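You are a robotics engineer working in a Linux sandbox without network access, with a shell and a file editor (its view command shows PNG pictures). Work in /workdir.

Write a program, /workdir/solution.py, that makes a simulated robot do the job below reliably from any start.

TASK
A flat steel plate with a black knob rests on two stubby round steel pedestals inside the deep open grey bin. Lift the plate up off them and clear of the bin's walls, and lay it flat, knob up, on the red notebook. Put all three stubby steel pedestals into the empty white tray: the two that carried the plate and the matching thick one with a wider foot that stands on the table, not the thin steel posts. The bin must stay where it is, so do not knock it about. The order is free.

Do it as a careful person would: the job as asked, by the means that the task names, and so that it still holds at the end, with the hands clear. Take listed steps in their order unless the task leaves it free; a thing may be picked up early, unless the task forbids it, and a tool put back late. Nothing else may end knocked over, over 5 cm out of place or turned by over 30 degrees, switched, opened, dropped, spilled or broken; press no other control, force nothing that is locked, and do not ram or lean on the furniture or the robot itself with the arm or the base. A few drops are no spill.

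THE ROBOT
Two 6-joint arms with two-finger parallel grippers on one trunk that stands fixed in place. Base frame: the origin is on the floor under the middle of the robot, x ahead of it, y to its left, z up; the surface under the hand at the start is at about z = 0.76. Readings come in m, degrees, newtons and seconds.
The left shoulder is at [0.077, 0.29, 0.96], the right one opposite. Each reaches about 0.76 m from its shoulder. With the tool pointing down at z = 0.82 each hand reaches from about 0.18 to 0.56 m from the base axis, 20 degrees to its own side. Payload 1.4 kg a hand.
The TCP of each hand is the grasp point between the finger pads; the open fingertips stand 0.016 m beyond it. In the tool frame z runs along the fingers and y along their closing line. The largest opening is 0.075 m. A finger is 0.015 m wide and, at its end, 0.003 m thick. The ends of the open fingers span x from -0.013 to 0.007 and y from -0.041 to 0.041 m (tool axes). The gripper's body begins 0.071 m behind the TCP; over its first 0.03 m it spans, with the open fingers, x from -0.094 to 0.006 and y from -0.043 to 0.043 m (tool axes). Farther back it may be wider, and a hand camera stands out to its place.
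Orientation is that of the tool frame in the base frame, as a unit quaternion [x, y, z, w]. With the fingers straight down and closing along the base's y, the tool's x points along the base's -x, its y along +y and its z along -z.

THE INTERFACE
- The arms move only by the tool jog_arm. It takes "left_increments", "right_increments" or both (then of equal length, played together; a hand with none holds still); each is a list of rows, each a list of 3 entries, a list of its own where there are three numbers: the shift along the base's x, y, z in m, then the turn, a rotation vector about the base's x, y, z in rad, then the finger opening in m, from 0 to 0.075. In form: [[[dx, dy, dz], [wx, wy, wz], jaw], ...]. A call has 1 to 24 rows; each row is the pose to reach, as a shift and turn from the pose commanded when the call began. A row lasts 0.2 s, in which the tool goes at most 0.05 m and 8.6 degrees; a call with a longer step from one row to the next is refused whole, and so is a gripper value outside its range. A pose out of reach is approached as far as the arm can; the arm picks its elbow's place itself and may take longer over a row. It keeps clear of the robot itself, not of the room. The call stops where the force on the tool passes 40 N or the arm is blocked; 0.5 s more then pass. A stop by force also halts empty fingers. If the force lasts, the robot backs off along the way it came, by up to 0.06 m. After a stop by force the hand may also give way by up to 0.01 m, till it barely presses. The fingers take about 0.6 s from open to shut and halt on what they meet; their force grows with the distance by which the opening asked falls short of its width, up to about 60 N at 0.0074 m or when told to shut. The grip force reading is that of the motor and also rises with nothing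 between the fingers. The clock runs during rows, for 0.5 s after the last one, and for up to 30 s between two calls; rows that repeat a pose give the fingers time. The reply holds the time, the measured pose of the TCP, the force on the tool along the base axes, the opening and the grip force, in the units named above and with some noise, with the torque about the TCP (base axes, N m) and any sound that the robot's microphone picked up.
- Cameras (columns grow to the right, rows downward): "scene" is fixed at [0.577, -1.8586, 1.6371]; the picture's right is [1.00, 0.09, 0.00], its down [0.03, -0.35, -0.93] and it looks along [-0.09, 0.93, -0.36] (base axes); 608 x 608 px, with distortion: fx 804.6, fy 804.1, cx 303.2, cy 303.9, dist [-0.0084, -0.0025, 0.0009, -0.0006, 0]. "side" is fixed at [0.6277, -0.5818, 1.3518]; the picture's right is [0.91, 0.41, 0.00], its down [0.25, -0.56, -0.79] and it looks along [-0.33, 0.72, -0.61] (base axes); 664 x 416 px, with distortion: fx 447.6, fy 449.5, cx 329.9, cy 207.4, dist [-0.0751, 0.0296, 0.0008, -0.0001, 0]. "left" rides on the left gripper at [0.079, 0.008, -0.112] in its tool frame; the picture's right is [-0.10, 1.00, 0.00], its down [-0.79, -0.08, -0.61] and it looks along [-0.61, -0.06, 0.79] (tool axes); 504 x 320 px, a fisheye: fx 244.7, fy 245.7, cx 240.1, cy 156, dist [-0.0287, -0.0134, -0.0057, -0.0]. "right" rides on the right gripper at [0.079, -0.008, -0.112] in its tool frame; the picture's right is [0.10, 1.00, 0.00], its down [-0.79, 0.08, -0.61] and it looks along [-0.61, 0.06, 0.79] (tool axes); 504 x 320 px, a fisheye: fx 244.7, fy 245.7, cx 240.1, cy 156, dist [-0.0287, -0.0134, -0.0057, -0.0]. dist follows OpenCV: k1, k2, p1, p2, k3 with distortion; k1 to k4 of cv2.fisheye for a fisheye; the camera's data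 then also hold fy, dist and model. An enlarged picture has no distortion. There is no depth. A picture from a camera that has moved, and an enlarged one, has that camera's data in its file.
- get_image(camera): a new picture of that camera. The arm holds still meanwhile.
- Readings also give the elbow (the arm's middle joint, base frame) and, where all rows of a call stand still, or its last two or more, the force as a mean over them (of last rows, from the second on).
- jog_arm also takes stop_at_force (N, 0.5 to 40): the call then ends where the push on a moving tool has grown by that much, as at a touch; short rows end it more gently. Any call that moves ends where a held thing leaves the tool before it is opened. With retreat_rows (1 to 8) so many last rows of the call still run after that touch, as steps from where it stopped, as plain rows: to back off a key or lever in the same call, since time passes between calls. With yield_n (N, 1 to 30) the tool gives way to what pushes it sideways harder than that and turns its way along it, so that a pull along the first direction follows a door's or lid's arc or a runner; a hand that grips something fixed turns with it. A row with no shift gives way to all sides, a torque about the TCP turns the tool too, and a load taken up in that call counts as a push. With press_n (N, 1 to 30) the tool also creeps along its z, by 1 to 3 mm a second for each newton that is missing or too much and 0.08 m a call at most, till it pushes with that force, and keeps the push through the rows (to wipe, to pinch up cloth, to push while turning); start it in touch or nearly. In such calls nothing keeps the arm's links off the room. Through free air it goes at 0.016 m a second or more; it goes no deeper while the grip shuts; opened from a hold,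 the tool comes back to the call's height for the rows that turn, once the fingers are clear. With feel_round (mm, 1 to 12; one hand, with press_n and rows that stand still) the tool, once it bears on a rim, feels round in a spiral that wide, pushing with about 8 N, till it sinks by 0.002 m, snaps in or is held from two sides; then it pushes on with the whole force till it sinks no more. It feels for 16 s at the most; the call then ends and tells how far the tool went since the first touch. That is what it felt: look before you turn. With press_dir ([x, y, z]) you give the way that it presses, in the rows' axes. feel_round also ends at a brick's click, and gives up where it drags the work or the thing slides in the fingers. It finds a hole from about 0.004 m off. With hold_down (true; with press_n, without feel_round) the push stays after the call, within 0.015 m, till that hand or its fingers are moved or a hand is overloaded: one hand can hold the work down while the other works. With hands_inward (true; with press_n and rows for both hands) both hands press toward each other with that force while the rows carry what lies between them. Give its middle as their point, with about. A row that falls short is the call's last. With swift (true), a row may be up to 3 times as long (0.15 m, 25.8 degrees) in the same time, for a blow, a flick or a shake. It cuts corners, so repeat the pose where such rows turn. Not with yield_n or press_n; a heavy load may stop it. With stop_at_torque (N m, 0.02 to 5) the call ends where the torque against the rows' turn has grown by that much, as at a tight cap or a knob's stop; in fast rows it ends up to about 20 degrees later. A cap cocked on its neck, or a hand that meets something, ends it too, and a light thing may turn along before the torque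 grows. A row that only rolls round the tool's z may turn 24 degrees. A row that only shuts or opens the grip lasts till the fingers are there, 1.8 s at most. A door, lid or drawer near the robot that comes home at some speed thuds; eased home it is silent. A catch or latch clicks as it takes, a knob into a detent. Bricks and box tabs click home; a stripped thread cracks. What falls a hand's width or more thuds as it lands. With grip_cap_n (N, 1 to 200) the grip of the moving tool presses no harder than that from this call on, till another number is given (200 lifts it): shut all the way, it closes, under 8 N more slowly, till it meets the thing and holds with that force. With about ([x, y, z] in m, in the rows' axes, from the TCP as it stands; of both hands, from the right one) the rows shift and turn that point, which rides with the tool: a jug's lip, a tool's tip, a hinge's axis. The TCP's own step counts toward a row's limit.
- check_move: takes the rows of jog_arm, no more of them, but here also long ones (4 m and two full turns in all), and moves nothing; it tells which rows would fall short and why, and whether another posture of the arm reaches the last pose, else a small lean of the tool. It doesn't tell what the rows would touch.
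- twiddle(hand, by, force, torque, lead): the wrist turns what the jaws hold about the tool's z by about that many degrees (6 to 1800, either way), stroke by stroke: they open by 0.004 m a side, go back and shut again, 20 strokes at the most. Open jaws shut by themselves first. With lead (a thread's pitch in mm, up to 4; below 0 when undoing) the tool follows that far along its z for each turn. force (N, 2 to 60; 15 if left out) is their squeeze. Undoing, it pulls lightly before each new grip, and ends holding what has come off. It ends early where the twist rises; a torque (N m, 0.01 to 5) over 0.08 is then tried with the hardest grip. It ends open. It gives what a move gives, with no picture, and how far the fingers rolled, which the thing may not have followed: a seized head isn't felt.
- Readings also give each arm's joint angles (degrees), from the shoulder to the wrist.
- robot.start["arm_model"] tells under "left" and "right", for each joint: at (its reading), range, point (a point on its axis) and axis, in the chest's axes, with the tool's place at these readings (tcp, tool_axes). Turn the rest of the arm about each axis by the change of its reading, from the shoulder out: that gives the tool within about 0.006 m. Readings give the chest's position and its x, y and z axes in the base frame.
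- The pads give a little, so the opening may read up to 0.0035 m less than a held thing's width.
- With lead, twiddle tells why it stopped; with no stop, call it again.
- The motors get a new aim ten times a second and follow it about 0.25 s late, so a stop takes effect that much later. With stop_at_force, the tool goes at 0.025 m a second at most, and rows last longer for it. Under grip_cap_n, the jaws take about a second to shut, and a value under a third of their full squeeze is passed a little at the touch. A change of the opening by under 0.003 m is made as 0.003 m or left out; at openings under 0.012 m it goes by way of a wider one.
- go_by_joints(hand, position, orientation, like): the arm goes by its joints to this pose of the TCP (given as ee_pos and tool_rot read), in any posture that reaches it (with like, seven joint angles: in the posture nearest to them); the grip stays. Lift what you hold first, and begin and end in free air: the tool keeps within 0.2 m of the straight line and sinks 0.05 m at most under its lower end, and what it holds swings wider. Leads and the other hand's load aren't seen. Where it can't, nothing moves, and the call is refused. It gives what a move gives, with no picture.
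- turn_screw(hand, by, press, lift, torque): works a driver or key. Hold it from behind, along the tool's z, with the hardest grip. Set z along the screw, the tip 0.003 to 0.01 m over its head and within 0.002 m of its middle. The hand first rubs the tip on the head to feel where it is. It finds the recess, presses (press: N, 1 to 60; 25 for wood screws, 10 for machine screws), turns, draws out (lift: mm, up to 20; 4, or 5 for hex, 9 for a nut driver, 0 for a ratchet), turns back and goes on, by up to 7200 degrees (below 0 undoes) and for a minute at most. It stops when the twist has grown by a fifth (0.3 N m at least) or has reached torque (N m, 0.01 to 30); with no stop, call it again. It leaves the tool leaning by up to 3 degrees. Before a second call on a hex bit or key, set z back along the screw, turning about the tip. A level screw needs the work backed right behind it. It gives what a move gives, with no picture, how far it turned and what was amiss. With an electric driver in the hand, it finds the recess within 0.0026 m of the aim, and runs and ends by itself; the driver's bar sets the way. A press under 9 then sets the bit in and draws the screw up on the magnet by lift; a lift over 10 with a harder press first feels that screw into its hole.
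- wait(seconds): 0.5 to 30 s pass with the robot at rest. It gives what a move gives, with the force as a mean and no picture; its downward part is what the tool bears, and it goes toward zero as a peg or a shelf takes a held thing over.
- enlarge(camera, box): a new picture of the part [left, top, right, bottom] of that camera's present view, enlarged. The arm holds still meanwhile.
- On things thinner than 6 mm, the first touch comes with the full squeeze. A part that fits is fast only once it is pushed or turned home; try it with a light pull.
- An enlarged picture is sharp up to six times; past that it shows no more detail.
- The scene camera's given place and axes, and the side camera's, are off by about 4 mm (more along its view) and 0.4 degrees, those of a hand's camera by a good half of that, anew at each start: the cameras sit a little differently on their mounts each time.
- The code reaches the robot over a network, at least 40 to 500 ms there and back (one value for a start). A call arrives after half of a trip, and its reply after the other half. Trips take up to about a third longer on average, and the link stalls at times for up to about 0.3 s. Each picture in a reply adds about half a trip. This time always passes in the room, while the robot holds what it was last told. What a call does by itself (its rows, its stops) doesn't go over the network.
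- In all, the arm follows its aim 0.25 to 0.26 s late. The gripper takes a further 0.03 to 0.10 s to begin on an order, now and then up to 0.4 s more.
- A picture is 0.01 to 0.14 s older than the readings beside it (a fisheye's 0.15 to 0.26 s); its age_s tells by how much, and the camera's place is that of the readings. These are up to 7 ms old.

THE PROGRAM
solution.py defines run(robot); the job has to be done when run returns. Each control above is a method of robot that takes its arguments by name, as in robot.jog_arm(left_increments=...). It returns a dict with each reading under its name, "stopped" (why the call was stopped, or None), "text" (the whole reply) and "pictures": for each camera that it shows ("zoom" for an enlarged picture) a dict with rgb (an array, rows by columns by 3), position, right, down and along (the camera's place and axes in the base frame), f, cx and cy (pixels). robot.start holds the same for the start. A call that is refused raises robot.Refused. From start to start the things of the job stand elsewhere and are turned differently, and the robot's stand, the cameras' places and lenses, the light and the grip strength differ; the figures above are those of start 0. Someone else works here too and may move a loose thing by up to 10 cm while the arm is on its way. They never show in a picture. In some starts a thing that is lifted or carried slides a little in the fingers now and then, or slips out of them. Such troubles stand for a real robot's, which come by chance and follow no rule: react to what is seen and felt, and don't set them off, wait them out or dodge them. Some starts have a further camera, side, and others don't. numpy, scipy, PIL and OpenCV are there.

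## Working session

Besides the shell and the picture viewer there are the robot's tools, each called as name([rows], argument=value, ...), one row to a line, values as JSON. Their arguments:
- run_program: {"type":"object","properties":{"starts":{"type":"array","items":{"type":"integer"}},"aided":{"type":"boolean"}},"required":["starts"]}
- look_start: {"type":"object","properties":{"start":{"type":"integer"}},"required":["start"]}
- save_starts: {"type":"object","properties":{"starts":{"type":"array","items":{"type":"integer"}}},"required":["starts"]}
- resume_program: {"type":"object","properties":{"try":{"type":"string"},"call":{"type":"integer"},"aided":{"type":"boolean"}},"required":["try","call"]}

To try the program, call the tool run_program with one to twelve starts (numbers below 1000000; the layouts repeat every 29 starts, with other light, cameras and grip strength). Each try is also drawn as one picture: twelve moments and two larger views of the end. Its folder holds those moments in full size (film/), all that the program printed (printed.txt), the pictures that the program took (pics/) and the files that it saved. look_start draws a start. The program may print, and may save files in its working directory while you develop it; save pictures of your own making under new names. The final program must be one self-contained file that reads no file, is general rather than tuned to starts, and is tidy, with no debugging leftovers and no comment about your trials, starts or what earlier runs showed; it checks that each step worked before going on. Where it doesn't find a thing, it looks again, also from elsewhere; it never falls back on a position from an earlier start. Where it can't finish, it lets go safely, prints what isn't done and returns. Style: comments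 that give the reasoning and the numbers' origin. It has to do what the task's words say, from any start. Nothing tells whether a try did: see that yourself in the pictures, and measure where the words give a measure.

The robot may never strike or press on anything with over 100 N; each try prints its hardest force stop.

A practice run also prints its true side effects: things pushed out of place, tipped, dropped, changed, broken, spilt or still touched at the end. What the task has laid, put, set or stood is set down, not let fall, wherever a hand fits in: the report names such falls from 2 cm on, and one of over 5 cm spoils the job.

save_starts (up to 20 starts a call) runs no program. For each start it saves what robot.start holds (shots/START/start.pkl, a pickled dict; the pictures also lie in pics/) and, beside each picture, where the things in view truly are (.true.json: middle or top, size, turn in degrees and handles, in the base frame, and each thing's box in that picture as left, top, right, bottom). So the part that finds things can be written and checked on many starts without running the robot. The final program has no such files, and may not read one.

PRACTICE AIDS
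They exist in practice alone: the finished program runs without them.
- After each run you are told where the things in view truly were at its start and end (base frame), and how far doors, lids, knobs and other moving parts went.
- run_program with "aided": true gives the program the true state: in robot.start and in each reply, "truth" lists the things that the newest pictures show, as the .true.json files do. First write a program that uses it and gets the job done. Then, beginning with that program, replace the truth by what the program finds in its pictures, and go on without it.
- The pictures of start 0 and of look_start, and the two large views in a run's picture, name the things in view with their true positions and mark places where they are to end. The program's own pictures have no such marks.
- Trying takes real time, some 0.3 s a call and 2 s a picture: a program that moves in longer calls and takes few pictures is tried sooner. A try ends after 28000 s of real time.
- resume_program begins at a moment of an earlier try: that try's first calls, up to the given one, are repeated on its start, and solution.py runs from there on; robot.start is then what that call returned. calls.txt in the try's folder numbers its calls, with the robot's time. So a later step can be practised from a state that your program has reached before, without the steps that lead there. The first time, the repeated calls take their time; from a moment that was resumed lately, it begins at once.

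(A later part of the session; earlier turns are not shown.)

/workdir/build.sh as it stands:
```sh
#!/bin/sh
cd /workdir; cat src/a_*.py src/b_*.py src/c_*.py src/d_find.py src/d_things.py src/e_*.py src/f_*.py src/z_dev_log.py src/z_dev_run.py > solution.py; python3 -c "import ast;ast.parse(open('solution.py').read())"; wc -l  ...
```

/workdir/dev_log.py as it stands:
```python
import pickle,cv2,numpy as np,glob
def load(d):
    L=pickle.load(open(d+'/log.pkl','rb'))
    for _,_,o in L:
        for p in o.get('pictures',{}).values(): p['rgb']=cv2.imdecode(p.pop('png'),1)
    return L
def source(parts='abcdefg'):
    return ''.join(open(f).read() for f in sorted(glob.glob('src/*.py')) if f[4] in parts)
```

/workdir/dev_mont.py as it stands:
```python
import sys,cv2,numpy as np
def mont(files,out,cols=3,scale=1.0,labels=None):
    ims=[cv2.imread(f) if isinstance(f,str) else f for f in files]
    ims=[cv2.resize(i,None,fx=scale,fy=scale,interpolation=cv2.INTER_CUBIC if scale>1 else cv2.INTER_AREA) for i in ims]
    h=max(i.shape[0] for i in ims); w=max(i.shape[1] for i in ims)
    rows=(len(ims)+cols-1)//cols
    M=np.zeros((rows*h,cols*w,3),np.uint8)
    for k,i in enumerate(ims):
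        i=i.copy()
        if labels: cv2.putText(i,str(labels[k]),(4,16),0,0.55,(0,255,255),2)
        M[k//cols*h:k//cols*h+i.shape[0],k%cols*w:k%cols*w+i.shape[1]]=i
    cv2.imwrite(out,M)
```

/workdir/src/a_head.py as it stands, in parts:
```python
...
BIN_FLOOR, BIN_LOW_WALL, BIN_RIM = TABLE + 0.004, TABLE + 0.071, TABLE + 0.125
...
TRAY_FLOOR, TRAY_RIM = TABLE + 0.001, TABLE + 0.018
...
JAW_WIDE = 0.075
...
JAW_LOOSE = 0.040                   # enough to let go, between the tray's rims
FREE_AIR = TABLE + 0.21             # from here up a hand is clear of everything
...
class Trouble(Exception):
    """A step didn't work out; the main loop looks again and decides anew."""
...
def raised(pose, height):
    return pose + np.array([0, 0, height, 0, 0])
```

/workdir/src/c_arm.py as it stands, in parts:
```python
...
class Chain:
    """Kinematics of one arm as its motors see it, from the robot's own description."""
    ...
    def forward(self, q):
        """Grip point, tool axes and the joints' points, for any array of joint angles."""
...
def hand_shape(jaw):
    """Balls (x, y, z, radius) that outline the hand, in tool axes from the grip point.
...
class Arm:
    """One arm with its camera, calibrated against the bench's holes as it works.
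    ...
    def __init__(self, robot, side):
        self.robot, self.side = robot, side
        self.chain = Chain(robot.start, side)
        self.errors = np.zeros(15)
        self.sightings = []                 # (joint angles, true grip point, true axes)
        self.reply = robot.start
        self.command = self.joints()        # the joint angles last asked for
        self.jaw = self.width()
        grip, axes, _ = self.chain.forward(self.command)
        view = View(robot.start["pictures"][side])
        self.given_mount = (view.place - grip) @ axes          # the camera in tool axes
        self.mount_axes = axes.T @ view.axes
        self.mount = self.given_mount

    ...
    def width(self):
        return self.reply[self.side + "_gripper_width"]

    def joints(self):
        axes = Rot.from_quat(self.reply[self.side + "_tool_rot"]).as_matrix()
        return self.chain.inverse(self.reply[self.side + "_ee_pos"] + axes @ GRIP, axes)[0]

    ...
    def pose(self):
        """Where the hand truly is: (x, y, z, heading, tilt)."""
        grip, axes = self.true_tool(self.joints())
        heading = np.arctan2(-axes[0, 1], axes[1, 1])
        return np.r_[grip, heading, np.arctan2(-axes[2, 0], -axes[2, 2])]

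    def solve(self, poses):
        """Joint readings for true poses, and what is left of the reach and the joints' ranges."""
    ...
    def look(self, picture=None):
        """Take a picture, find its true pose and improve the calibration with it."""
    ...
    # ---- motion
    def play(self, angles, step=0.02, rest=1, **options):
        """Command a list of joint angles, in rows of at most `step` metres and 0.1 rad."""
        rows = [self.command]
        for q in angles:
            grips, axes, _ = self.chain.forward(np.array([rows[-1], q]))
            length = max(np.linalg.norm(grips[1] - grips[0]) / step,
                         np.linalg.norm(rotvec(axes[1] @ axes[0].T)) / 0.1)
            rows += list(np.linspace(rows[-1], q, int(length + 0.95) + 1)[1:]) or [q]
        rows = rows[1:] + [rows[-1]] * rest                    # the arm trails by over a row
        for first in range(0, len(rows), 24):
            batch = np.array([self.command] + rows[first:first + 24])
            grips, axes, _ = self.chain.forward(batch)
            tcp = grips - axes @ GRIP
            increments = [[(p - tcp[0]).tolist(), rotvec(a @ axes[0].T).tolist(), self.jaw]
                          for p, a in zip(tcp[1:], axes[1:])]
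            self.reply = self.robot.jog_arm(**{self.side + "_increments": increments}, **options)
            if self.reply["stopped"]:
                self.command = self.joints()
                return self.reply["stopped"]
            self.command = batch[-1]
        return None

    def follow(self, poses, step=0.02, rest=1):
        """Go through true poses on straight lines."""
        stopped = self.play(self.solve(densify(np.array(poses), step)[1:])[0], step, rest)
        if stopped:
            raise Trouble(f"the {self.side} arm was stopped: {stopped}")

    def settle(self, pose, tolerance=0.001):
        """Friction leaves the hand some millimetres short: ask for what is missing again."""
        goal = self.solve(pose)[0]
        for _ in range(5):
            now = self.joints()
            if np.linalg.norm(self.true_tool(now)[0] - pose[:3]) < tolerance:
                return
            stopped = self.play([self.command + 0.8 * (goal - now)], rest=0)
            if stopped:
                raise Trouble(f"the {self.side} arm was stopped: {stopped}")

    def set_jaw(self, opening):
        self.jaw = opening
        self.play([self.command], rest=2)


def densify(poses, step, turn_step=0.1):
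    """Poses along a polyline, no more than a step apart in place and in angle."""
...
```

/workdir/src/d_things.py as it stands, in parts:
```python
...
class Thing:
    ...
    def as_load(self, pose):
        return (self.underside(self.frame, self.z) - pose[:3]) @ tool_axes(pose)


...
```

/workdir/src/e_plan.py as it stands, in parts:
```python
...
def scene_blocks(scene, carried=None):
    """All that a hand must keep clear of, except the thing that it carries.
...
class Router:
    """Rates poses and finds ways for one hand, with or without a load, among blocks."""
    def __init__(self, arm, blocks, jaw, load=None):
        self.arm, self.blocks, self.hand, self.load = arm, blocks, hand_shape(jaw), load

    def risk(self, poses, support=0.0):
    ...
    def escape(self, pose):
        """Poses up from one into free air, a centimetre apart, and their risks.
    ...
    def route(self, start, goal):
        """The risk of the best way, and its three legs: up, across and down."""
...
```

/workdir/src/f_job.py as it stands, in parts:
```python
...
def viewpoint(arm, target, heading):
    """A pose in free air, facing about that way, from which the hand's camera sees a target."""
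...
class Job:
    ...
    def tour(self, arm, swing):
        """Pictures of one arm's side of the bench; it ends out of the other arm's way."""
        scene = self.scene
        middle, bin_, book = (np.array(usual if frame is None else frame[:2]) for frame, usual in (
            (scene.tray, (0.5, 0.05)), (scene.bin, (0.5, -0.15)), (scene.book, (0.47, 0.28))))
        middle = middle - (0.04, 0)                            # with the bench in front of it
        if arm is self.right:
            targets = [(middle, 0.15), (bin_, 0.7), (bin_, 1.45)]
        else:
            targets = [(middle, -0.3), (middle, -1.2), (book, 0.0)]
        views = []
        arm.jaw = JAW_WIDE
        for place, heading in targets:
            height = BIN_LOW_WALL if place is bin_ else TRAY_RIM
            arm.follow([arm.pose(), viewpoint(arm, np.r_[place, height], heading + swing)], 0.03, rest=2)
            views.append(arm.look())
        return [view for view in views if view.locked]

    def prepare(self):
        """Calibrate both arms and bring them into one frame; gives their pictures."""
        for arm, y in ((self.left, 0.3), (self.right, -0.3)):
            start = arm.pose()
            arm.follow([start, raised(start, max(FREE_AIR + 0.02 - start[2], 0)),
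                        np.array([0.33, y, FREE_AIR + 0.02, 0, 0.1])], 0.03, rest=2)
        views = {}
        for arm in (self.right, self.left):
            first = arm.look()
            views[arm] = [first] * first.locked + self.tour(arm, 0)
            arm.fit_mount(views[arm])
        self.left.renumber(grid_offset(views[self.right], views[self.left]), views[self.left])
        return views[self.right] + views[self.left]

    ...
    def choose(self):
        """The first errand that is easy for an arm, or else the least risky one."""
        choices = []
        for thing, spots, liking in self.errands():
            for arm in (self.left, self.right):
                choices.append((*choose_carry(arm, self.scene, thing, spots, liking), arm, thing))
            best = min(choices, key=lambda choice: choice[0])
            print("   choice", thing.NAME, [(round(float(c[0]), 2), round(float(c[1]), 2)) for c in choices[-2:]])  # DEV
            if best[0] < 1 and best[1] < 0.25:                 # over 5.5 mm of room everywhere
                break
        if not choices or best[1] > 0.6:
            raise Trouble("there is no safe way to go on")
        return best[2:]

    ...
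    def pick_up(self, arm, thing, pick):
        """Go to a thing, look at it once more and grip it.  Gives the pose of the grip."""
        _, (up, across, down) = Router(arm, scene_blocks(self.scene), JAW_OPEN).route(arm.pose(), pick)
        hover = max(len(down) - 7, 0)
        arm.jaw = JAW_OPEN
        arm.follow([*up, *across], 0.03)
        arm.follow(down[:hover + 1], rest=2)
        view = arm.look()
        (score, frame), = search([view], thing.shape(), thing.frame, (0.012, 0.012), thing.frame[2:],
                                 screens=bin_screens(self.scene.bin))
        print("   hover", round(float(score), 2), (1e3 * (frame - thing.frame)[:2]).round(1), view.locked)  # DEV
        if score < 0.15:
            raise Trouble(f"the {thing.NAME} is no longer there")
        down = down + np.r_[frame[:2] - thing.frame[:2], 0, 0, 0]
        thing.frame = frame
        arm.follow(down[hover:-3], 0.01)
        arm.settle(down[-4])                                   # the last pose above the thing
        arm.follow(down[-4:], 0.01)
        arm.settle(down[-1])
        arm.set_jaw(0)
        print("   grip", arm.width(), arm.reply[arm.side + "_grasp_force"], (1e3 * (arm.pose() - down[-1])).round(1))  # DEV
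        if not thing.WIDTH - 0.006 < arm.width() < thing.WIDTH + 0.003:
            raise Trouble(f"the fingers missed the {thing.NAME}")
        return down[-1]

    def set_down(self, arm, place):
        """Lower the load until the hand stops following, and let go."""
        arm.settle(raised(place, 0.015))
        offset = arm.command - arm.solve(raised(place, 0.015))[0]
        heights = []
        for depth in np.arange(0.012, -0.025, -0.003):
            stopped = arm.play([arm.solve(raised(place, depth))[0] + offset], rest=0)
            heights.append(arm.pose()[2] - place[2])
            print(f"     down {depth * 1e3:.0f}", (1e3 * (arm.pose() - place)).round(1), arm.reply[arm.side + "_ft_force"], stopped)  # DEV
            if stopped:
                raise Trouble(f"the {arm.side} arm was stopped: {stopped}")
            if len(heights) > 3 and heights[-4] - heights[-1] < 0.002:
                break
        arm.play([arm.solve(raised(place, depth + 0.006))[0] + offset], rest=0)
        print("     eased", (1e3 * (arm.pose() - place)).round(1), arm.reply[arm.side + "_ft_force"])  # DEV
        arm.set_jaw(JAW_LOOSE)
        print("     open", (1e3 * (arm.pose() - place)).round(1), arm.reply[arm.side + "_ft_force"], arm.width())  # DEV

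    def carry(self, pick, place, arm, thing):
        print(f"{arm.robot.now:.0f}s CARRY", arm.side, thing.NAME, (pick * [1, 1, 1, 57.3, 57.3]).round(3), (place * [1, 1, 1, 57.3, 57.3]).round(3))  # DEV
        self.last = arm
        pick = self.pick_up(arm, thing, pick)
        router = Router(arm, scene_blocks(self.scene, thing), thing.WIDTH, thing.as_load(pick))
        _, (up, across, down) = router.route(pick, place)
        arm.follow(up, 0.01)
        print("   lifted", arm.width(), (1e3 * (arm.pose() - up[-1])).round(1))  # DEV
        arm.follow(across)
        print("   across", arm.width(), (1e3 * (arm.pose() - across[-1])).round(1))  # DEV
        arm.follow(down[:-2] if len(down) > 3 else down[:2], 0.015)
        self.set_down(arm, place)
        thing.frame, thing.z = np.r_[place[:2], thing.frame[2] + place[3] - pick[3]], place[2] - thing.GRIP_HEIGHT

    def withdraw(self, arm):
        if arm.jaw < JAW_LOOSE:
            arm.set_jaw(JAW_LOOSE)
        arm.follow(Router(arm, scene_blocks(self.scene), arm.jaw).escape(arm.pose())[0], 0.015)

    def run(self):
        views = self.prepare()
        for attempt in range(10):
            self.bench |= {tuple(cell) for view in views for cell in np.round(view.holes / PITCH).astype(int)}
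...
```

run_program(starts=[3], aided=true)

```text
start 3: the program crashed; ended at 78 s after 47 calls; force stops 1, the hardest at 40 N; side effects: bath lid was dropped, not set down; picture: runs/007_start3/film.png
truly, at the start (base frame, m): bath lid middle [0.5, -0.155, 0.816], turned -90.0 degrees; notebook middle [0.437, 0.273, 0.766], turned -168.0 degrees; drying tray top [0.51, 0.05, 0.761], turned 0.0 degrees; tall pedestal middle [0.367, 0.046, 0.779], turned -135.0 degrees; drying tray middle [0.51, 0.05, 0.769], turned 0.0 degrees; parts bin middle [0.5, -0.15, 0.822], turned 0.0 degrees; lid middle [0.67, 0.06, 0.81], turned -90.0 degrees; lid middle [0.685, 0.235, 0.943], turned -90.0 degrees; crystal jar middle [0.67, 0.06, 0.786], turned -90.0 degrees; lab beaker middle [0.685, 0.14, 0.807], turned -90.0 degrees; deionised water bottle middle [0.685, 0.235, 0.854], turned -90.0 degrees; thumbscrew middle [0.658, -0.017, 0.775], turned -90.0 degrees; thumbscrew middle [0.658, -0.063, 0.775], turned -90.0 degrees; screw tray middle [0.67, -0.05, 0.771], turned -90.0 degrees; thumbscrew middle [0.682, -0.04, 0.775], turned -90.0 degrees; upper mirror knob middle [0.667, -0.382, 0.862], turned to 0.0 degrees (shut 0.0, open 120.0)
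truly, at the end (base frame, m): bath lid middle [0.458, 0.266, 0.787], turned -96.0 degrees; notebook middle [0.437, 0.273, 0.766], turned -168.0 degrees; drying tray top [0.51, 0.05, 0.761], turned 0.0 degrees; tall pedestal middle [0.367, 0.046, 0.779], turned -135.0 degrees; lid middle [0.685, 0.235, 0.943], turned -90.0 degrees; deionised water bottle middle [0.685, 0.235, 0.854], turned -90.0 degrees; drying tray middle [0.51, 0.05, 0.769], turned 0.0 degrees; lab beaker middle [0.685, 0.14, 0.807], turned -90.0 degrees; lid middle [0.67, 0.06, 0.81], turned -90.0 degrees; crystal jar middle [0.67, 0.06, 0.786], turned -90.0 degrees; degreased brass spacer middle [0.77, 0.275, 0.767], turned -90.0 degrees; thumbscrew middle [0.658, -0.017, 0.775], turned -90.0 degrees; greasy clamping fork middle [0.82, 0.35, 0.765], turned -78.0 degrees; acrylic cleaner dish middle [0.771, 0.113, 0.772], turned -90.0 degrees; lid middle [0.85, 0.43, 0.883], turned -90.0 degrees; thumbscrew middle [0.682, -0.04, 0.775], turned -90.0 degrees
truly, parts that move: upper mirror knob turns from 0 (shut) to 120 (open) degrees: 0 at the start, 0 to 0 on the way, 0 at the end; lower mirror knob turns from 0 (shut) to 120 (open) degrees: 0 at the start, 0 to 0 on the way, 0 at the end
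   [right lock 158] [-13.9  14.8  -0.7]
   [right lock 95] [ 3.9 -6.5 -2. ]
   [right lock 104] [-2.3  0.2 -1.3]
   [right lock 50] [-1.  -1.2 -0.8]
   [left lock 142] [-11.6  13.   -1.7]
   [left lock 155] [-1.4  3.1 -0.3]
   [left lock 74] [-1.5 -0.5 -0.4]
   [left lock 189] [ 0.  -0.1 -0.5]
offset scores [496. 355. 267. 209.]
   bin 0.41 [ 0.4856 -0.1366 -0.008 ]
   notebook 0.33 [0.4166 0.282  0.2014]
   plate [(0.6, array([ 0.4876, -0.1426,  0.    ])), (0.21, array([0.4888, 0.068 , 1.5628]))]
   tray 0.47 [0.496 0.064 0.   ]
   pedestal 0.31 [0.354  0.0588]
   pedestal 0.13 [ 0.53 -0.27]
   choice plate [(2.13, 0.75), (0.85, 0.18)]
26s CARRY right plate [ 0.488 -0.143  0.824 75.006 48.004] [ 0.417  0.282  0.795 75.006 48.004]
   hover 0.31 [ 1.4 -0.6] False
   grip 0.0227 50.1 [ 0.9  0.3 -0.4  3.3  0.2]
   lifted 0.0227 [ -4.7  -1.1 -14.   -1.3 -15.6]
   across 0.0227 [  9.1 -23.7  -7.1 -50.9 -67.9]
     down 12 [  20.4   -0.   121.9 -105.3  154. ] [-4.0, -11.8, 11.1] None
     down 9 [  21.7    1.6  121.8 -105.4  166.1] [-2.8, -9.4, 12.2] None
     down 6 [  21.6    1.5  121.6 -105.4  166.1] [-2.7, -8.5, 12.4] None
     down 3 [  21.6    1.5  121.5 -105.4  166.1] [-2.7, -8.6, 12.7] None
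     eased [  21.5    1.2  121.3 -105.4  166.1] [-7.7, -14.9, 9.9]
     open [ 17.7   3.6 120.4 -91.4 158.3] [-4.5, -8.8, 12.9] 0.0395
Traceback (most recent call last):
  File "solution.py", line 1149, in run
    Job(robot).run()
    ~~~~~~~~~~~~~~^^
  File "solution.py", line 1124, in run
    views = self.survey(swing)
  File "solution.py", line 974, in survey
    return self.tour(self.last, swing) + self.tour(other, swing)
           ~~~~~~~~~^^^^^^^^^^^^^^^^^^
  File "solution.py", line 954, in tour
    arm.follow([arm.pose(), viewpoint(arm, np.r_[place, height], heading + swing)], 0.03, rest=2)
    ~~~~~~~~~~^^^^^^^^^^^^^^^^^^^^^^^^^^^^^^^^^^^^^^^^^^^^^^^^^^^^^^^^^^^^^^^^^^^^^^^^^^^^^^^^^^^
  File "solution.py", line 474, in follow
    raise Trouble(f"the {self.side} arm was stopped: {stopped}")
<run_path>.Trouble: the right arm was stopped: stopped in row 2 (right hand): the force on the tool passed its limit at 40 N (the readings are from after the stop) (hand on the other arm); the commanded pose is now the measured one
```

View /workdir/runs/007_start3/film.png

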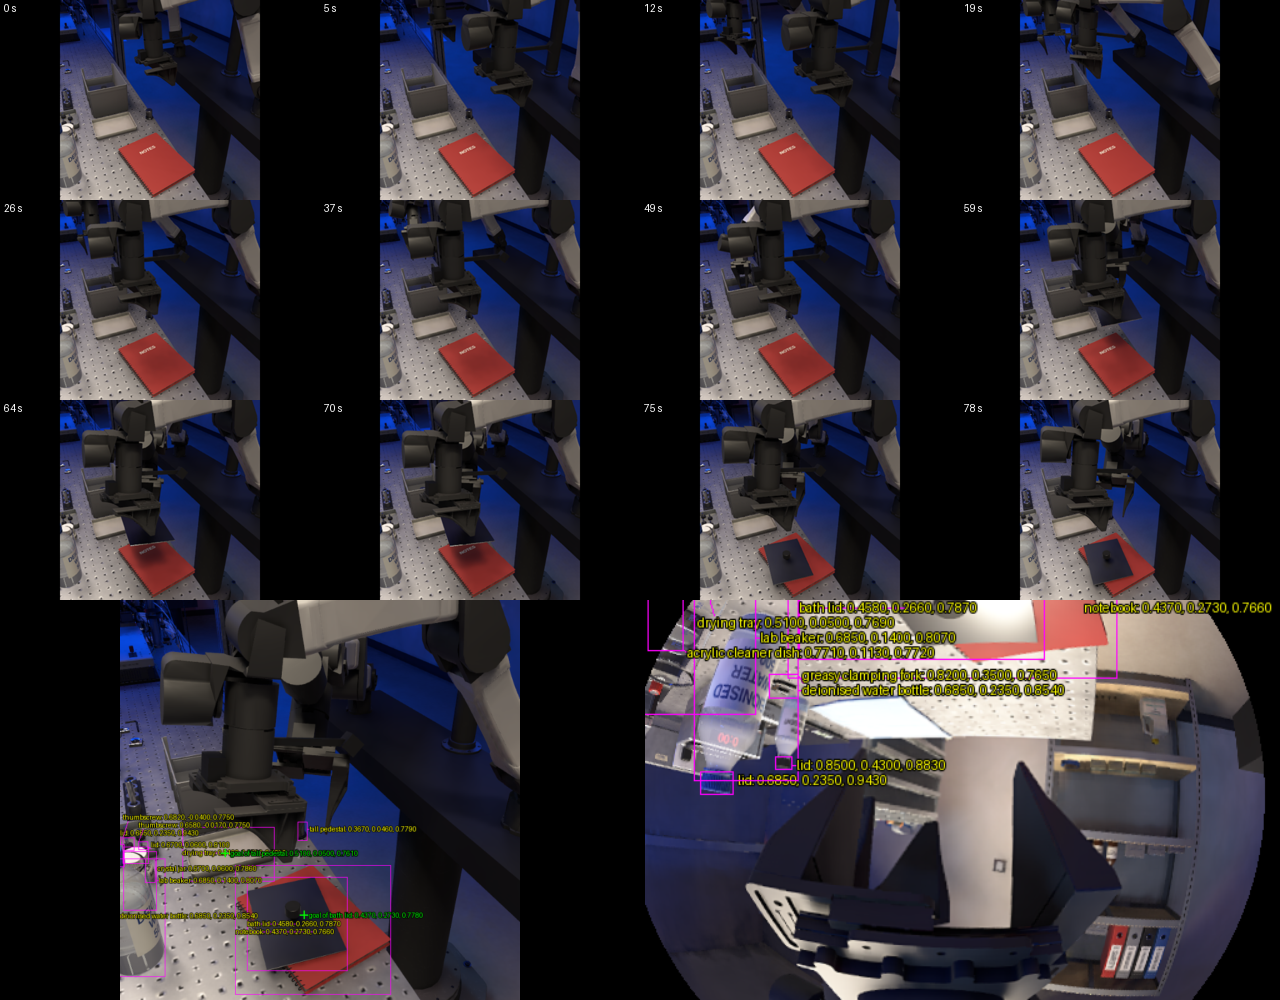

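```bash
cd /workdir; cat runs/007_start3/calls.txt | cut -c1-260 | tail -28; python3 - <<'E'
from dev_log import *
L=load('runs/007_start3')
for i,(n,k,o) in enumerate(L):
    if i>26 and n=='jog_arm': print(i,o['time_s'],o['right_ee_pos'],o['right_joint angles'],o['left_ee_pos'],o['stopped'],[ (kk,o[kk]) for kk in o if not kk.startswith(('left','right')) and kk not in('truth','time_s','stopped','pictures','chest axes','chest position')])
E
```

```text
20 40.8 s jog_arm
21 41.7 s jog_arm
22 43.3 s jog_arm
23 44.2 s jog_arm
24 45.1 s jog_arm
25 45.9 s jog_arm
26 46.9 s jog_arm
27 47.7 s jog_arm
28 49.2 s jog_arm
29 53.5 s jog_arm
30 58.5 s jog_arm
31 61.0 s jog_arm
32 61.8 s jog_arm
33 62.7 s jog_arm
34 63.5 s jog_arm
35 64.4 s jog_arm
36 65.2 s jog_arm
37 66.1 s jog_arm
38 67.0 s jog_arm
39 67.8 s jog_arm
40 68.7 s jog_arm
41 69.5 s jog_arm
42 71.0 s jog_arm
43 71.8 s jog_arm
44 74.5 s jog_arm
45 75.8 s jog_arm
46 75.9 s get_image
47 77.5 s jog_arm
27 47.7 [0.4964, -0.1581, 0.8364] [6.6, 32.5, 0.0, 105.4, 14.6, 45.3, -57.1] [0.4388, 0.2574, 0.9726] None []
28 49.2 [0.4963, -0.1581, 0.8364] [6.6, 32.5, 0.0, 105.4, 14.6, 45.3, -57.1] [0.4388, 0.2575, 0.9726] None []
29 53.5 [0.4894, -0.1604, 0.9521] [6.4, 23.0, 0.0, 90.7, 41.3, 45.4, -57.3] [0.4389, 0.2575, 0.9727] None []
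30 58.5 [0.3897, 0.2219, 0.9729] [55.3, 47.2, 0.0, 51.4, 32.2, 78.9, -7.1] [0.4412, 0.2775, 0.9729] None []
31 61.0 [0.431, 0.2756, 0.9456] [55.0, 57.1, 0.0, 48.4, 12.3, 79.1, -7.4] [0.4756, 0.3201, 0.9649] None []
32 61.8 [0.4318, 0.2759, 0.9453] [55.0, 57.2, 0.0, 48.4, 12.0, 79.1, -7.4] [0.4761, 0.3206, 0.9648] None []
33 62.7 [0.4318, 0.2759, 0.9452] [55.0, 57.2, 0.0, 48.4, 12.0, 79.1, -7.4] [0.4761, 0.3206, 0.9647] None []
34 63.5 [0.4318, 0.2759, 0.9451] [55.0, 57.3, 0.0, 48.4, 12.0, 79.1, -7.4] [0.476, 0.3207, 0.9646] None []
35 64.4 [0.4318, 0.2759, 0.945] [55.0, 57.3, 0.0, 48.4, 12.0, 79.0, -7.4] [0.476, 0.3207, 0.9645] None []
36 65.2 [0.4317, 0.2761, 0.945] [55.0, 57.3, 0.0, 48.3, 12.0, 79.0, -7.4] [0.476, 0.3207, 0.9644] None []
37 66.1 [0.4317, 0.2761, 0.9449] [55.0, 57.3, 0.0, 48.3, 12.0, 79.0, -7.4] [0.476, 0.3207, 0.9643] None []
38 67.0 [0.4329, 0.2776, 0.9449] [55.0, 57.4, 0.0, 48.7, 10.9, 79.0, -7.4] [0.4768, 0.3213, 0.964] None []
39 67.8 [0.4328, 0.2775, 0.9447] [55.0, 57.4, 0.0, 48.7, 10.9, 79.0, -7.4] [0.4768, 0.3213, 0.9639] None []
40 68.7 [0.4328, 0.2775, 0.9446] [55.0, 57.4, 0.0, 48.7, 10.9, 79.0, -7.4] [0.4767, 0.3213, 0.9638] None []
41 69.5 [0.4327, 0.2772, 0.9444] [55.0, 57.3, 0.0, 48.9, 10.9, 79.0, -7.5] [0.4767, 0.3213, 0.9637] None []
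42 71.0 [0.4289, 0.2797, 0.9435] [55.2, 57.9, 0.0, 47.6, 12.1, 78.4, -7.6] [0.4814, 0.3214, 0.9637] None [('heard', 'thud')]
43 71.8 [0.4288, 0.2797, 0.9434] [55.2, 57.9, 0.0, 47.6, 12.1, 78.4, -7.6] [0.4814, 0.3214, 0.9636] None []
44 74.5 [0.4245, 0.2582, 0.9612] [55.3, 59.5, 0.0, 34.7, 31.0, 82.7, -4.0] [0.4774, 0.3035, 0.9672] None []
45 75.8 [0.4271, 0.2655, 0.9981] [56.5, 63.8, 0.0, 19.9, 38.4, 87.4, -2.1] [0.4816, 0.2929, 0.9667] None []
47 77.5 [0.4248, 0.2611, 0.9587] [56.5, 64.2, 0.0, 25.4, 36.8, 87.4, -2.7] [0.4889, 0.2986, 0.9628] stopped in row 2 (right hand): the force on the tool passed its limit at 40 N (the readings are from after the stop) (hand on the other arm); the commanded pose is now the measured one [('stops so far', '1, the hardest at 40 N'), ('stopped in row 2 (right hand)', 'the force on the tool passed its limit at 40 N (the readings are from after the stop) (hand on the other arm); the commanded pose is now the measured one')]
```

```bash
cd /workdir; python3 - <<'E'
s=open('src/c_arm.py').read()
i=s.index('    def follow(');j=s.index('    def set_jaw')
s=s[:i]+'''    def follow(self, poses, step=0.02, rest=1):
        """Go through true poses on straight lines, and make sure of having got there."""
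        self.play(self.solve(densify(np.array(poses), step)[1:])[0] + self.bias, step, rest)
        # Friction and a load leave it up to 15 mm off; twice that, and it has met something.
        if np.linalg.norm(self.pose()[:3] - poses[-1][:3]) > 0.03:
            raise Trouble(f"the {self.side} arm is held back")

    def settle(self, pose, tolerance=0.001):
        """Friction leaves the hand some millimetres short: ask for what is missing again."""
        goal = self.solve(pose)[0]
        for _ in range(4):
            if np.linalg.norm(self.pose()[:3] - pose[:3]) < tolerance:
                break
            self.bias = self.command + 0.8 * (goal - self.joints()) - goal
            self.play([goal + self.bias], rest=0)

    def fly(self, *poses):
        """A quick move through free air."""
        self.bias = 0
        self.follow([self.pose(), *poses], 0.03, rest=2)

'''+s[j:]
s=s.replace('''                self.command = self.joints()
                return self.reply["stopped"]
            self.command = batch[-1]
        return None
''','''                self.command, self.bias = self.joints(), 0
                raise Trouble(f"the {self.side} arm {self.reply['stopped']}")
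            self.command = batch[-1]
''').replace("rest=1, **options):","rest=1):").replace(", **options)",")")
s=s.replace('''        self.jaw = self.width()
''','''        self.bias = 0                       # what is added to them against friction and sag
        self.jaw = self.width()
''')
s=s.replace('''        self.chain = Chain(robot.start, side)
''','''        self.chain = Chain(robot.start, side)
        # It waits beside its shoulder, clear of the other arm's work, and watches from there.
        outward = 1 if side == "left" else -1
        self.parking = np.array([0.26, 0.45 * outward, FREE_AIR + 0.03, -0.7 * outward, 0.5])
''')
open('src/c_arm.py','w').write(s)

s=open('src/e_plan.py').read()
s=s.replace('''        self.arm, self.blocks, self.hand, self.load = arm, blocks, hand_shape(jaw), load
''','''        other_hand = (arm.parking[0] - 0.04, -arm.parking[1], 0, 0, 0, 0.13, 2.0)
        self.arm, self.blocks, self.hand, self.load = arm, [*blocks, other_hand], hand_shape(jaw), load
''')
open('src/e_plan.py','w').write(s)

s=open('src/f_job.py').read()
s=s.replace('''            targets = [(middle, -0.3), (middle, -1.2), (book, 0.0)]
        views = []
        arm.jaw = JAW_WIDE
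        for place, heading in targets:
            height = BIN_LOW_WALL if place is bin_ else TRAY_RIM
            arm.follow([arm.pose(), viewpoint(arm, np.r_[place, height], heading + swing)], 0.03, rest=2)
            views.append(arm.look())
        return [view for view in views if view.locked]
''','''            targets = [(middle, -0.3), (middle, -1.2), (book, -0.3)]
        views = []
        arm.jaw = JAW_WIDE
        for place, heading in targets:
            height = BIN_LOW_WALL if place is bin_ else TRAY_RIM
            arm.fly(viewpoint(arm, np.r_[place, height], heading + swing))
            views.append(arm.look())
        arm.fly(arm.parking)
        return [view for view in views if view.locked]
''')
s=s.replace('''        for arm, y in ((self.left, 0.3), (self.right, -0.3)):
            start = arm.pose()
            arm.follow([start, raised(start, max(FREE_AIR + 0.02 - start[2], 0)),
                        np.array([0.33, y, FREE_AIR + 0.02, 0, 0.1])], 0.03, rest=2)
''','''        for arm in (self.left, self.right):
            arm.fly(raised(arm.pose(), max(arm.parking[2] - arm.pose()[2], 0)), arm.parking)
''')
s=s.replace("if best[0] < 1 and best[1] < 0.25:","if best[0] < 0.7 and best[1] < 0.25:")
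s=s.replace('''        arm.follow([*up, *across], 0.03)
''','''        arm.fly(*up[1:], *across)
''')
i=s.index('    def set_down');j=s.index('    def withdraw')
s=s[:i]+'''    def set_down(self, arm, place):
        """Lower the load until the hand stops following, and let go."""
        arm.settle(raised(place, 0.018), 0.002)
        heights = []
        for depth in np.arange(0.015, -0.03, -0.003):
            arm.play([arm.solve(raised(place, depth))[0] + arm.bias], rest=0)
            heights.append(arm.pose()[2] - place[2])
            print(f"     down {depth * 1e3:.0f}", (1e3 * (arm.pose() - place)).round(1), arm.reply[arm.side + "_ft_force"])  # DEV
            if len(heights) > 3 and heights[-4] - heights[-1] < 0.002:
                break
        if not -0.015 < heights[-1] < 0.015:
            raise Trouble("the load finds no support at the right height")
        arm.play([arm.solve(raised(place, depth + 0.006))[0] + arm.bias], rest=0)
        print("     eased", (1e3 * (arm.pose() - place)).round(1), arm.reply[arm.side + "_ft_force"])  # DEV
        arm.set_jaw(JAW_LOOSE)
        print("     open", (1e3 * (arm.pose() - place)).round(1), arm.reply[arm.side + "_ft_force"], arm.width())  # DEV

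    def deliver(self, arm, router, start, place):
        _, (up, across, down) = router.route(start, place)
        arm.follow(up, 0.01)
        print("   lifted", arm.width(), (1e3 * (arm.pose() - up[-1])).round(1))  # DEV
        arm.settle(up[-1], 0.005)                              # takes out the sag under the load
        arm.follow(across)
        print("   across", arm.width(), (1e3 * (arm.pose() - across[-1])).round(1))  # DEV
        arm.follow(down[:-2] if len(down) > 3 else down[:2], 0.015)
        self.set_down(arm, place)

    def carry(self, pick, place, arm, thing):
        print(f"{arm.robot.now:.0f}s CARRY", arm.side, thing.NAME, (pick * [1, 1, 1, 57.3, 57.3]).round(3), (place * [1, 1, 1, 57.3, 57.3]).round(3))  # DEV
        self.last = arm
        pick = self.pick_up(arm, thing, pick)
        router = Router(arm, scene_blocks(self.scene, thing), thing.WIDTH, thing.as_load(pick))
        try:
            self.deliver(arm, router, pick, place)
        except Trouble as trouble:
            if arm.jaw > 0 or arm.width() < 0.01:
                raise
            print("Putting it back, as", trouble)
            place = pick
            self.deliver(arm, router, arm.pose(), place)
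        thing.frame, thing.z = np.r_[place[:2], thing.frame[2] + place[3] - pick[3]], place[2] - thing.GRIP_HEIGHT

'''+s[j:]
s=s.replace('''        arm.follow(Router(arm, scene_blocks(self.scene), arm.jaw).escape(arm.pose())[0], 0.015)
''','''        arm.bias = arm.command - arm.joints()                  # start from just where it is
        arm.follow(Router(arm, scene_blocks(self.scene), arm.jaw).escape(arm.pose())[0], 0.015)
''')
open('src/f_job.py','w').write(s)
E
./build.sh; python3 - <<'E'
import pickle
from dev_log import *
exec(source('abcdef'))
st=pickle.load(open('shots/3/start.pkl','rb'))
class Rb: start=st
for s in ('left','right'):
    A=Arm(Rb,s);q,p=A.solve(A.parking);print(np.degrees(q).round(),p,A.chain.forward(q)[2].round(3))
E
```

```text
1169 solution.py
[-47.  -6. 105.  80.  61. -87.] 0.0295256020803758 [[0.06  0.3   0.919]
 [0.073 0.315 0.96 ]
 [0.054 0.293 1.222]
 [0.224 0.478 1.243]
 [0.252 0.508 1.17 ]
 [0.238 0.468 1.138]]
[-47.  -6. 105.  80.  61. -87.] 0.02946830610356459 [[ 0.06  -0.3    0.919]
 [ 0.073 -0.315  0.96 ]
 [ 0.054 -0.293  1.222]
 [ 0.224 -0.478  1.243]
 [ 0.252 -0.509  1.17 ]
 [ 0.238 -0.469  1.138]]
```

run_program(starts=[3], aided=true)

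```text
start 3: the program ran to its end; ended at 429 s after 194 calls; force stops 0; side effects: none; picture: runs/008_start3/film.png
truly, at the start (base frame, m): bath lid middle [0.5, -0.155, 0.816], turned -90.0 degrees; notebook middle [0.437, 0.273, 0.766], turned -168.0 degrees; drying tray top [0.51, 0.05, 0.761], turned 0.0 degrees; tall pedestal middle [0.367, 0.046, 0.779], turned -135.0 degrees; drying tray middle [0.51, 0.05, 0.769], turned 0.0 degrees; parts bin middle [0.5, -0.15, 0.822], turned 0.0 degrees; lid middle [0.67, 0.06, 0.81], turned -90.0 degrees; lid middle [0.685, 0.235, 0.943], turned -90.0 degrees; crystal jar middle [0.67, 0.06, 0.786], turned -90.0 degrees; lab beaker middle [0.685, 0.14, 0.807], turned -90.0 degrees; deionised water bottle middle [0.685, 0.235, 0.854], turned -90.0 degrees; thumbscrew middle [0.658, -0.017, 0.775], turned -90.0 degrees; thumbscrew middle [0.658, -0.063, 0.775], turned -90.0 degrees; screw tray middle [0.67, -0.05, 0.771], turned -90.0 degrees; thumbscrew middle [0.682, -0.04, 0.775], turned -90.0 degrees; upper mirror knob middle [0.667, -0.382, 0.862], turned to 0.0 degrees (shut 0.0, open 120.0)
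truly, at the end (base frame, m): bath lid middle [0.5, -0.164, 0.807], turned -81.0 degrees; notebook middle [0.437, 0.273, 0.766], turned -168.0 degrees; drying tray top [0.51, 0.05, 0.761], turned 0.0 degrees; tall pedestal middle [0.367, 0.046, 0.779], turned -135.0 degrees; upper mirror knob middle [0.667, -0.382, 0.862], turned to 0.0 degrees (shut 0.0, open 120.0); parts bin middle [0.5, -0.15, 0.822], turned 0.0 degrees; cured mirror middle [0.633, -0.55, 0.768], turned -98.0 degrees
truly, parts that move: upper mirror knob turns from 0 (shut) to 120 (open) degrees: 0 at the start, 0 to 0 on the way, 0 at the end; lower mirror knob turns from 0 (shut) to 120 (open) degrees: 0 at the start, 0 to 0 on the way, 0 at the end
-0.6 -0.6]
   [left lock 141] [0.3 0.7 0.7]
   [left lock 118] [-0.3 -0.5  0.1]
   [left lock 170] [ 0.1  0.1 -0.1]
   notebook 0.28 [0.4166 0.2566 0.2094]
   plate [(0.19, array([ 0.4858, -0.1654,  0.    ])), (0.21, array([0.488 , 0.034 , 1.5628]))]
234s Trouble: the plate isn't in sight
   [right lock 133] [ 0.9  0.7 -0.1]
   [right lock 127] [-0.3  0.2  0.5]
   [right lock 77] [-0.5  0.1  0.4]
   [left lock 170] [0.4 0.7 0.3]
   [left lock 82] [-0.6 -0.6 -0.7]
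   [left lock 157] [ 0.6 -0.8 -0.4]
   notebook 0.31 [0.4166 0.258  0.2014]
   plate [(0.23, array([ 0.4792, -0.1648,  0.    ])), (0.21, array([0.488 , 0.0346, 1.5708]))]
269s Trouble: the plate isn't in sight
   [right lock 69] [ 0.7 -0.1 -0.1]
   [right lock 102] [-0.6  0.3  0.2]
   [right lock 55] [ 0.3 -0.6 -0.5]
   [left lock 146] [-0.1  0.8  0.4]
   [left lock 112] [-0.6 -0.5 -0.1]
   [left lock 172] [ 0.2 -0.1 -0. ]
   notebook 0.28 [0.4166 0.256  0.2094]
   plate [(0.19, array([ 0.4766, -0.1648,  0.    ])), (0.2, array([0.4882, 0.034 , 1.5628]))]
302s Trouble: the plate isn't in sight
   [right lock 141] [ 0.6  0.3 -0.2]
   [right lock 124] [-0.1  0.2  0.5]
   [right lock 87] [-0.7 -0.4  0.1]
   [left lock 171] [0.3 0.5 0.4]
   [left lock 84] [-0.4 -0.7 -0.9]
   [left lock 161] [ 0.2 -0.7 -0.4]
   notebook 0.29 [0.4166 0.258  0.2014]
   plate [(0.22, array([ 0.4632, -0.1828,  0.    ])), (0.21, array([0.488 , 0.0352, 1.5628]))]
336s Trouble: the plate isn't in sight
   [right lock 69] [ 0.7 -0.2 -0.4]
   [right lock 96] [-0.4  0.2  0.7]
   [right lock 49] [ 0.2 -0.6 -0.3]
   [left lock 143] [0.4 0.6 0.5]
   [left lock 115] [ 0.1 -0.9 -0. ]
   [left lock 171] [-0.1 -0.3  0.1]
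   notebook 0.28 [0.4166 0.2566 0.2094]
   plate [(0.23, array([ 0.4772, -0.1648,  0.    ])), (0.25, array([ 0.4794, -0.144 ,  0.    ]))]
   tray 0.49 [0.4966 0.038  0.    ]
   pedestal 0.28 [0.354  0.0334]
   pedestal 0.14 [ 0.3246 -0.274 ]
   pedestal 0.14 [ 0.5314 -0.296 ]
   pedestal 0.12 [ 0.554  -0.2954]
   choice plate [(inf, inf), (inf, inf)]
   choice plate [(inf, inf), (0.65, 0.38)]
370s CARRY right plate [ 0.479 -0.144  0.782 90.007 24.002] [ 0.497  0.038  0.8    0.    24.002]
   hover 0.23 [-1.4  7.4] False
   grip 0.0 37.7 [  4.   -3.   -3.1  -5.2 -13.5]
395s Trouble: the fingers missed the plate
   [right lock 138] [-0.1  0.5 -0.1]
   [right lock 125] [0.1 0.2 0.4]
   [right lock 81] [-0.8 -0.   0.1]
   [left lock 171] [ 0.3  0.7 -0.2]
   [left lock 82] [ 0.  -0.4 -0.1]
   [left lock 163] [ 0.4 -1.  -0.4]
```

```bash
cd /workdir; head -60 runs/008_start3/printed.txt; python3 - <<'E'
from dev_log import *
from dev_mont import mont
L=load('runs/008_start3')
for i,(n,k,o) in enumerate(L):
    if 18<i<45 and n=='jog_arm': print(i,o['time_s'],len(list(k.values())[0]),o['right_ee_pos'],o['right_ft_force'],o['right_gripper_width'],o['stopped'],o.get('heard'))
I=[(i,p['rgb'][...,::-1]) for i,(n,k,o) in enumerate(L) if i for p in o.get('pictures',{}).values()]
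I=[I[k] for k in (2,3,8,9,10,11)]
mont([a for _,a in I],'v/a.png',3,1.2,[i for i,_ in I])
E
```

```text
   [right lock 141] [-8.1  7.3 -3.2]
   [right lock 95] [ 8.7 -8.7 -4.4]
   [right lock 101] [-1.5  0.6  0.3]
   [right lock 55] [-1.8 -0.8 -0.7]
   [left lock 132] [-3.8  1.  -2.8]
   [left lock 169] [ 1.5  8.3 -1.5]
   [left lock 78] [-1.8 -0.7 -0.6]
   [left lock 177] [ 1.  -0.5 -0.2]
offset scores [431. 349. 222. 198.]
   bin 0.36 [ 0.4832 -0.1614  0.    ]
   notebook 0.31 [0.4166 0.2566 0.2014]
   plate [(0.55, array([ 0.4872, -0.168 ,  0.    ])), (0.21, array([0.488 , 0.0334, 1.5708]))]
   tray 0.46 [0.496  0.0386 0.    ]
   pedestal 0.28 [0.354 0.034]
   pedestal 0.12 [ 0.552  -0.2926]
   choice plate [(1.79, 0.59), (0.84, 0.18)]
   choice plate [(1.82, 0.59), (0.31, 0.14)]
38s CARRY right plate [ 0.487 -0.168  0.824 90.007 28.002] [ 0.496  0.039  0.8    0.    28.002]
   hover 0.4 [1.2 2.8] False
   grip 0.0231 50.0 [ 0.1  0.8 -0.6 -1.5  2.7]
68s Trouble: the right arm stopped in row 8 (right hand): the held thing left the tool; the commanded pose is now the measured one
   [right lock 68] [ 1.4 -0.5 -1.4]
   [right lock 100] [-1.1  0.2  0.1]
   [right lock 53] [-0.1 -0.3 -0.3]
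   [left lock 140] [ 0.2  0.4 -0. ]
   [left lock 113] [ 0.3 -1.3 -0.1]
   [left lock 168] [ 0.3  0.2 -0.4]
   notebook 0.28 [0.4166 0.256  0.2094]
   plate [(0.19, array([ 0.4858, -0.1654,  0.    ])), (0.2, array([0.4882, 0.0334, 1.5628]))]
100s Trouble: the plate isn't in sight
   [right lock 140] [ 1.   0.9 -1. ]
   [right lock 125] [-0.7  0.7  0.6]
   [right lock 83] [-1.  -0.4 -0.5]
   [left lock 171] [0.4 0.9 0.2]
   [left lock 85] [-0.2 -0.6 -0.5]
   [left lock 164] [ 0.5 -1.4 -0.4]
   notebook 0.31 [0.4166 0.258  0.2014]
   plate [(0.23, array([ 0.4632, -0.1822,  0.    ])), (0.22, array([ 0.4926, -0.1874, -0.008 ]))]
134s Trouble: the plate isn't in sight
   [right lock 66] [ 1.2 -0.9 -1.1]
   [right lock 100] [-1.1  0.7 -0. ]
   [right lock 52] [-0.2 -0.3 -0.5]
   [left lock 144] [0.2 0.8 0.4]
   [left lock 114] [-0.3 -0.9  0. ]
   [left lock 169] [ 0.6 -0.9 -0.2]
   notebook 0.29 [0.4166 0.2566 0.2094]
   plate [(0.19, array([ 0.4858, -0.1654,  0.    ])), (0.21, array([0.488 , 0.0334, 1.5628]))]
167s Trouble: the plate isn't in sight
   [right lock 139] [ 1.2  0.7 -0.2]
   [right lock 128] [0.1 0.3 1. ]
   [right lock 76] [-0.5  0.2  0.1]
   [left lock 169] [0.2 1.  0.3]
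   [left lock 85] [-0.3 -0.8 -0.8]
   [left lock 158] [ 0.1 -0.8 -0.5]
   notebook 0.31 [0.4166 0.258  0.2014]
   plate [(0.22, array([ 0.4792, -0.1642,  0.    ])), (0.22, array([0.488 , 0.0346, 1.5708]))]
201s Trouble: the plate isn't in sight
   [right lock 67] [ 1.  -0.4 -0.4]
   [right lock 100] [-0.3  0.5  0.6]
   [right lock 50] [-0.2 -0.6 -0.6]
19 38.5 11 [0.2669, -0.4627, 1.0089] [1.2, -2.6, 1.8] 0.075 None None
20 56.6 15 [0.5001, -0.1574, 0.9867] [-5.7, -0.8, -2.1] 0.046 None None
21 58.6 7 [0.4991, -0.1582, 0.8904] [4.9, 0.5, 0.2] 0.046 None None
23 60.6 5 [0.5016, -0.1549, 0.8711] [-1.5, -0.8, 2.1] 0.046 None None
24 61.5 1 [0.5002, -0.1543, 0.8651] [0.7, -1.1, 1.9] 0.046 None None
25 62.3 1 [0.5, -0.1532, 0.8646] [0.2, 0.0, 1.5] 0.046 None None
26 64.0 5 [0.499, -0.1529, 0.8346] [0.3, -1.1, 2.5] 0.046 None None
27 65.4 3 [0.4988, -0.1526, 0.8337] [-2.0, -1.4, 1.7] 0.0231 None None
28 68.5 15 [0.4908, -0.1499, 0.8907] [0.0, -0.4, -0.2] 0.0 stopped in row 8 (right hand): the held thing left the tool; the commanded pose is now the measured one None
29 70.2 3 [0.4908, -0.15, 0.8909] [-1.1, -0.2, -0.3] 0.0399 None None
30 72.5 8 [0.4925, -0.1499, 0.9872] [-6.4, -0.4, -2.7] 0.0399 None None
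31 75.9 14 [0.3755, 0.0367, 0.9865] [-3.9, -4.4, -3.2] 0.075 None None
33 78.9 10 [0.4716, -0.1647, 0.9818] [-5.4, -2.1, -1.9] 0.075 None None
35 81.7 9 [0.491, -0.1872, 0.9804] [-4.5, -1.5, -1.8] 0.075 None None
37 85.4 14 [0.2661, -0.4606, 1.0104] [2.3, -3.4, 3.0] 0.075 None None
38 90.5 22 [0.2659, -0.4604, 1.0102] [2.4, -2.3, 2.1] 0.075 None None
40 93.6 11 [0.2658, -0.4603, 1.01] [1.9, -2.4, 2.2] 0.075 None None
42 97.0 12 [0.2657, -0.4602, 1.0099] [1.0, -2.5, 2.0] 0.075 None None
44 100.2 11 [0.2656, -0.4599, 1.01] [2.2, -1.5, 1.4] 0.075 None None
```

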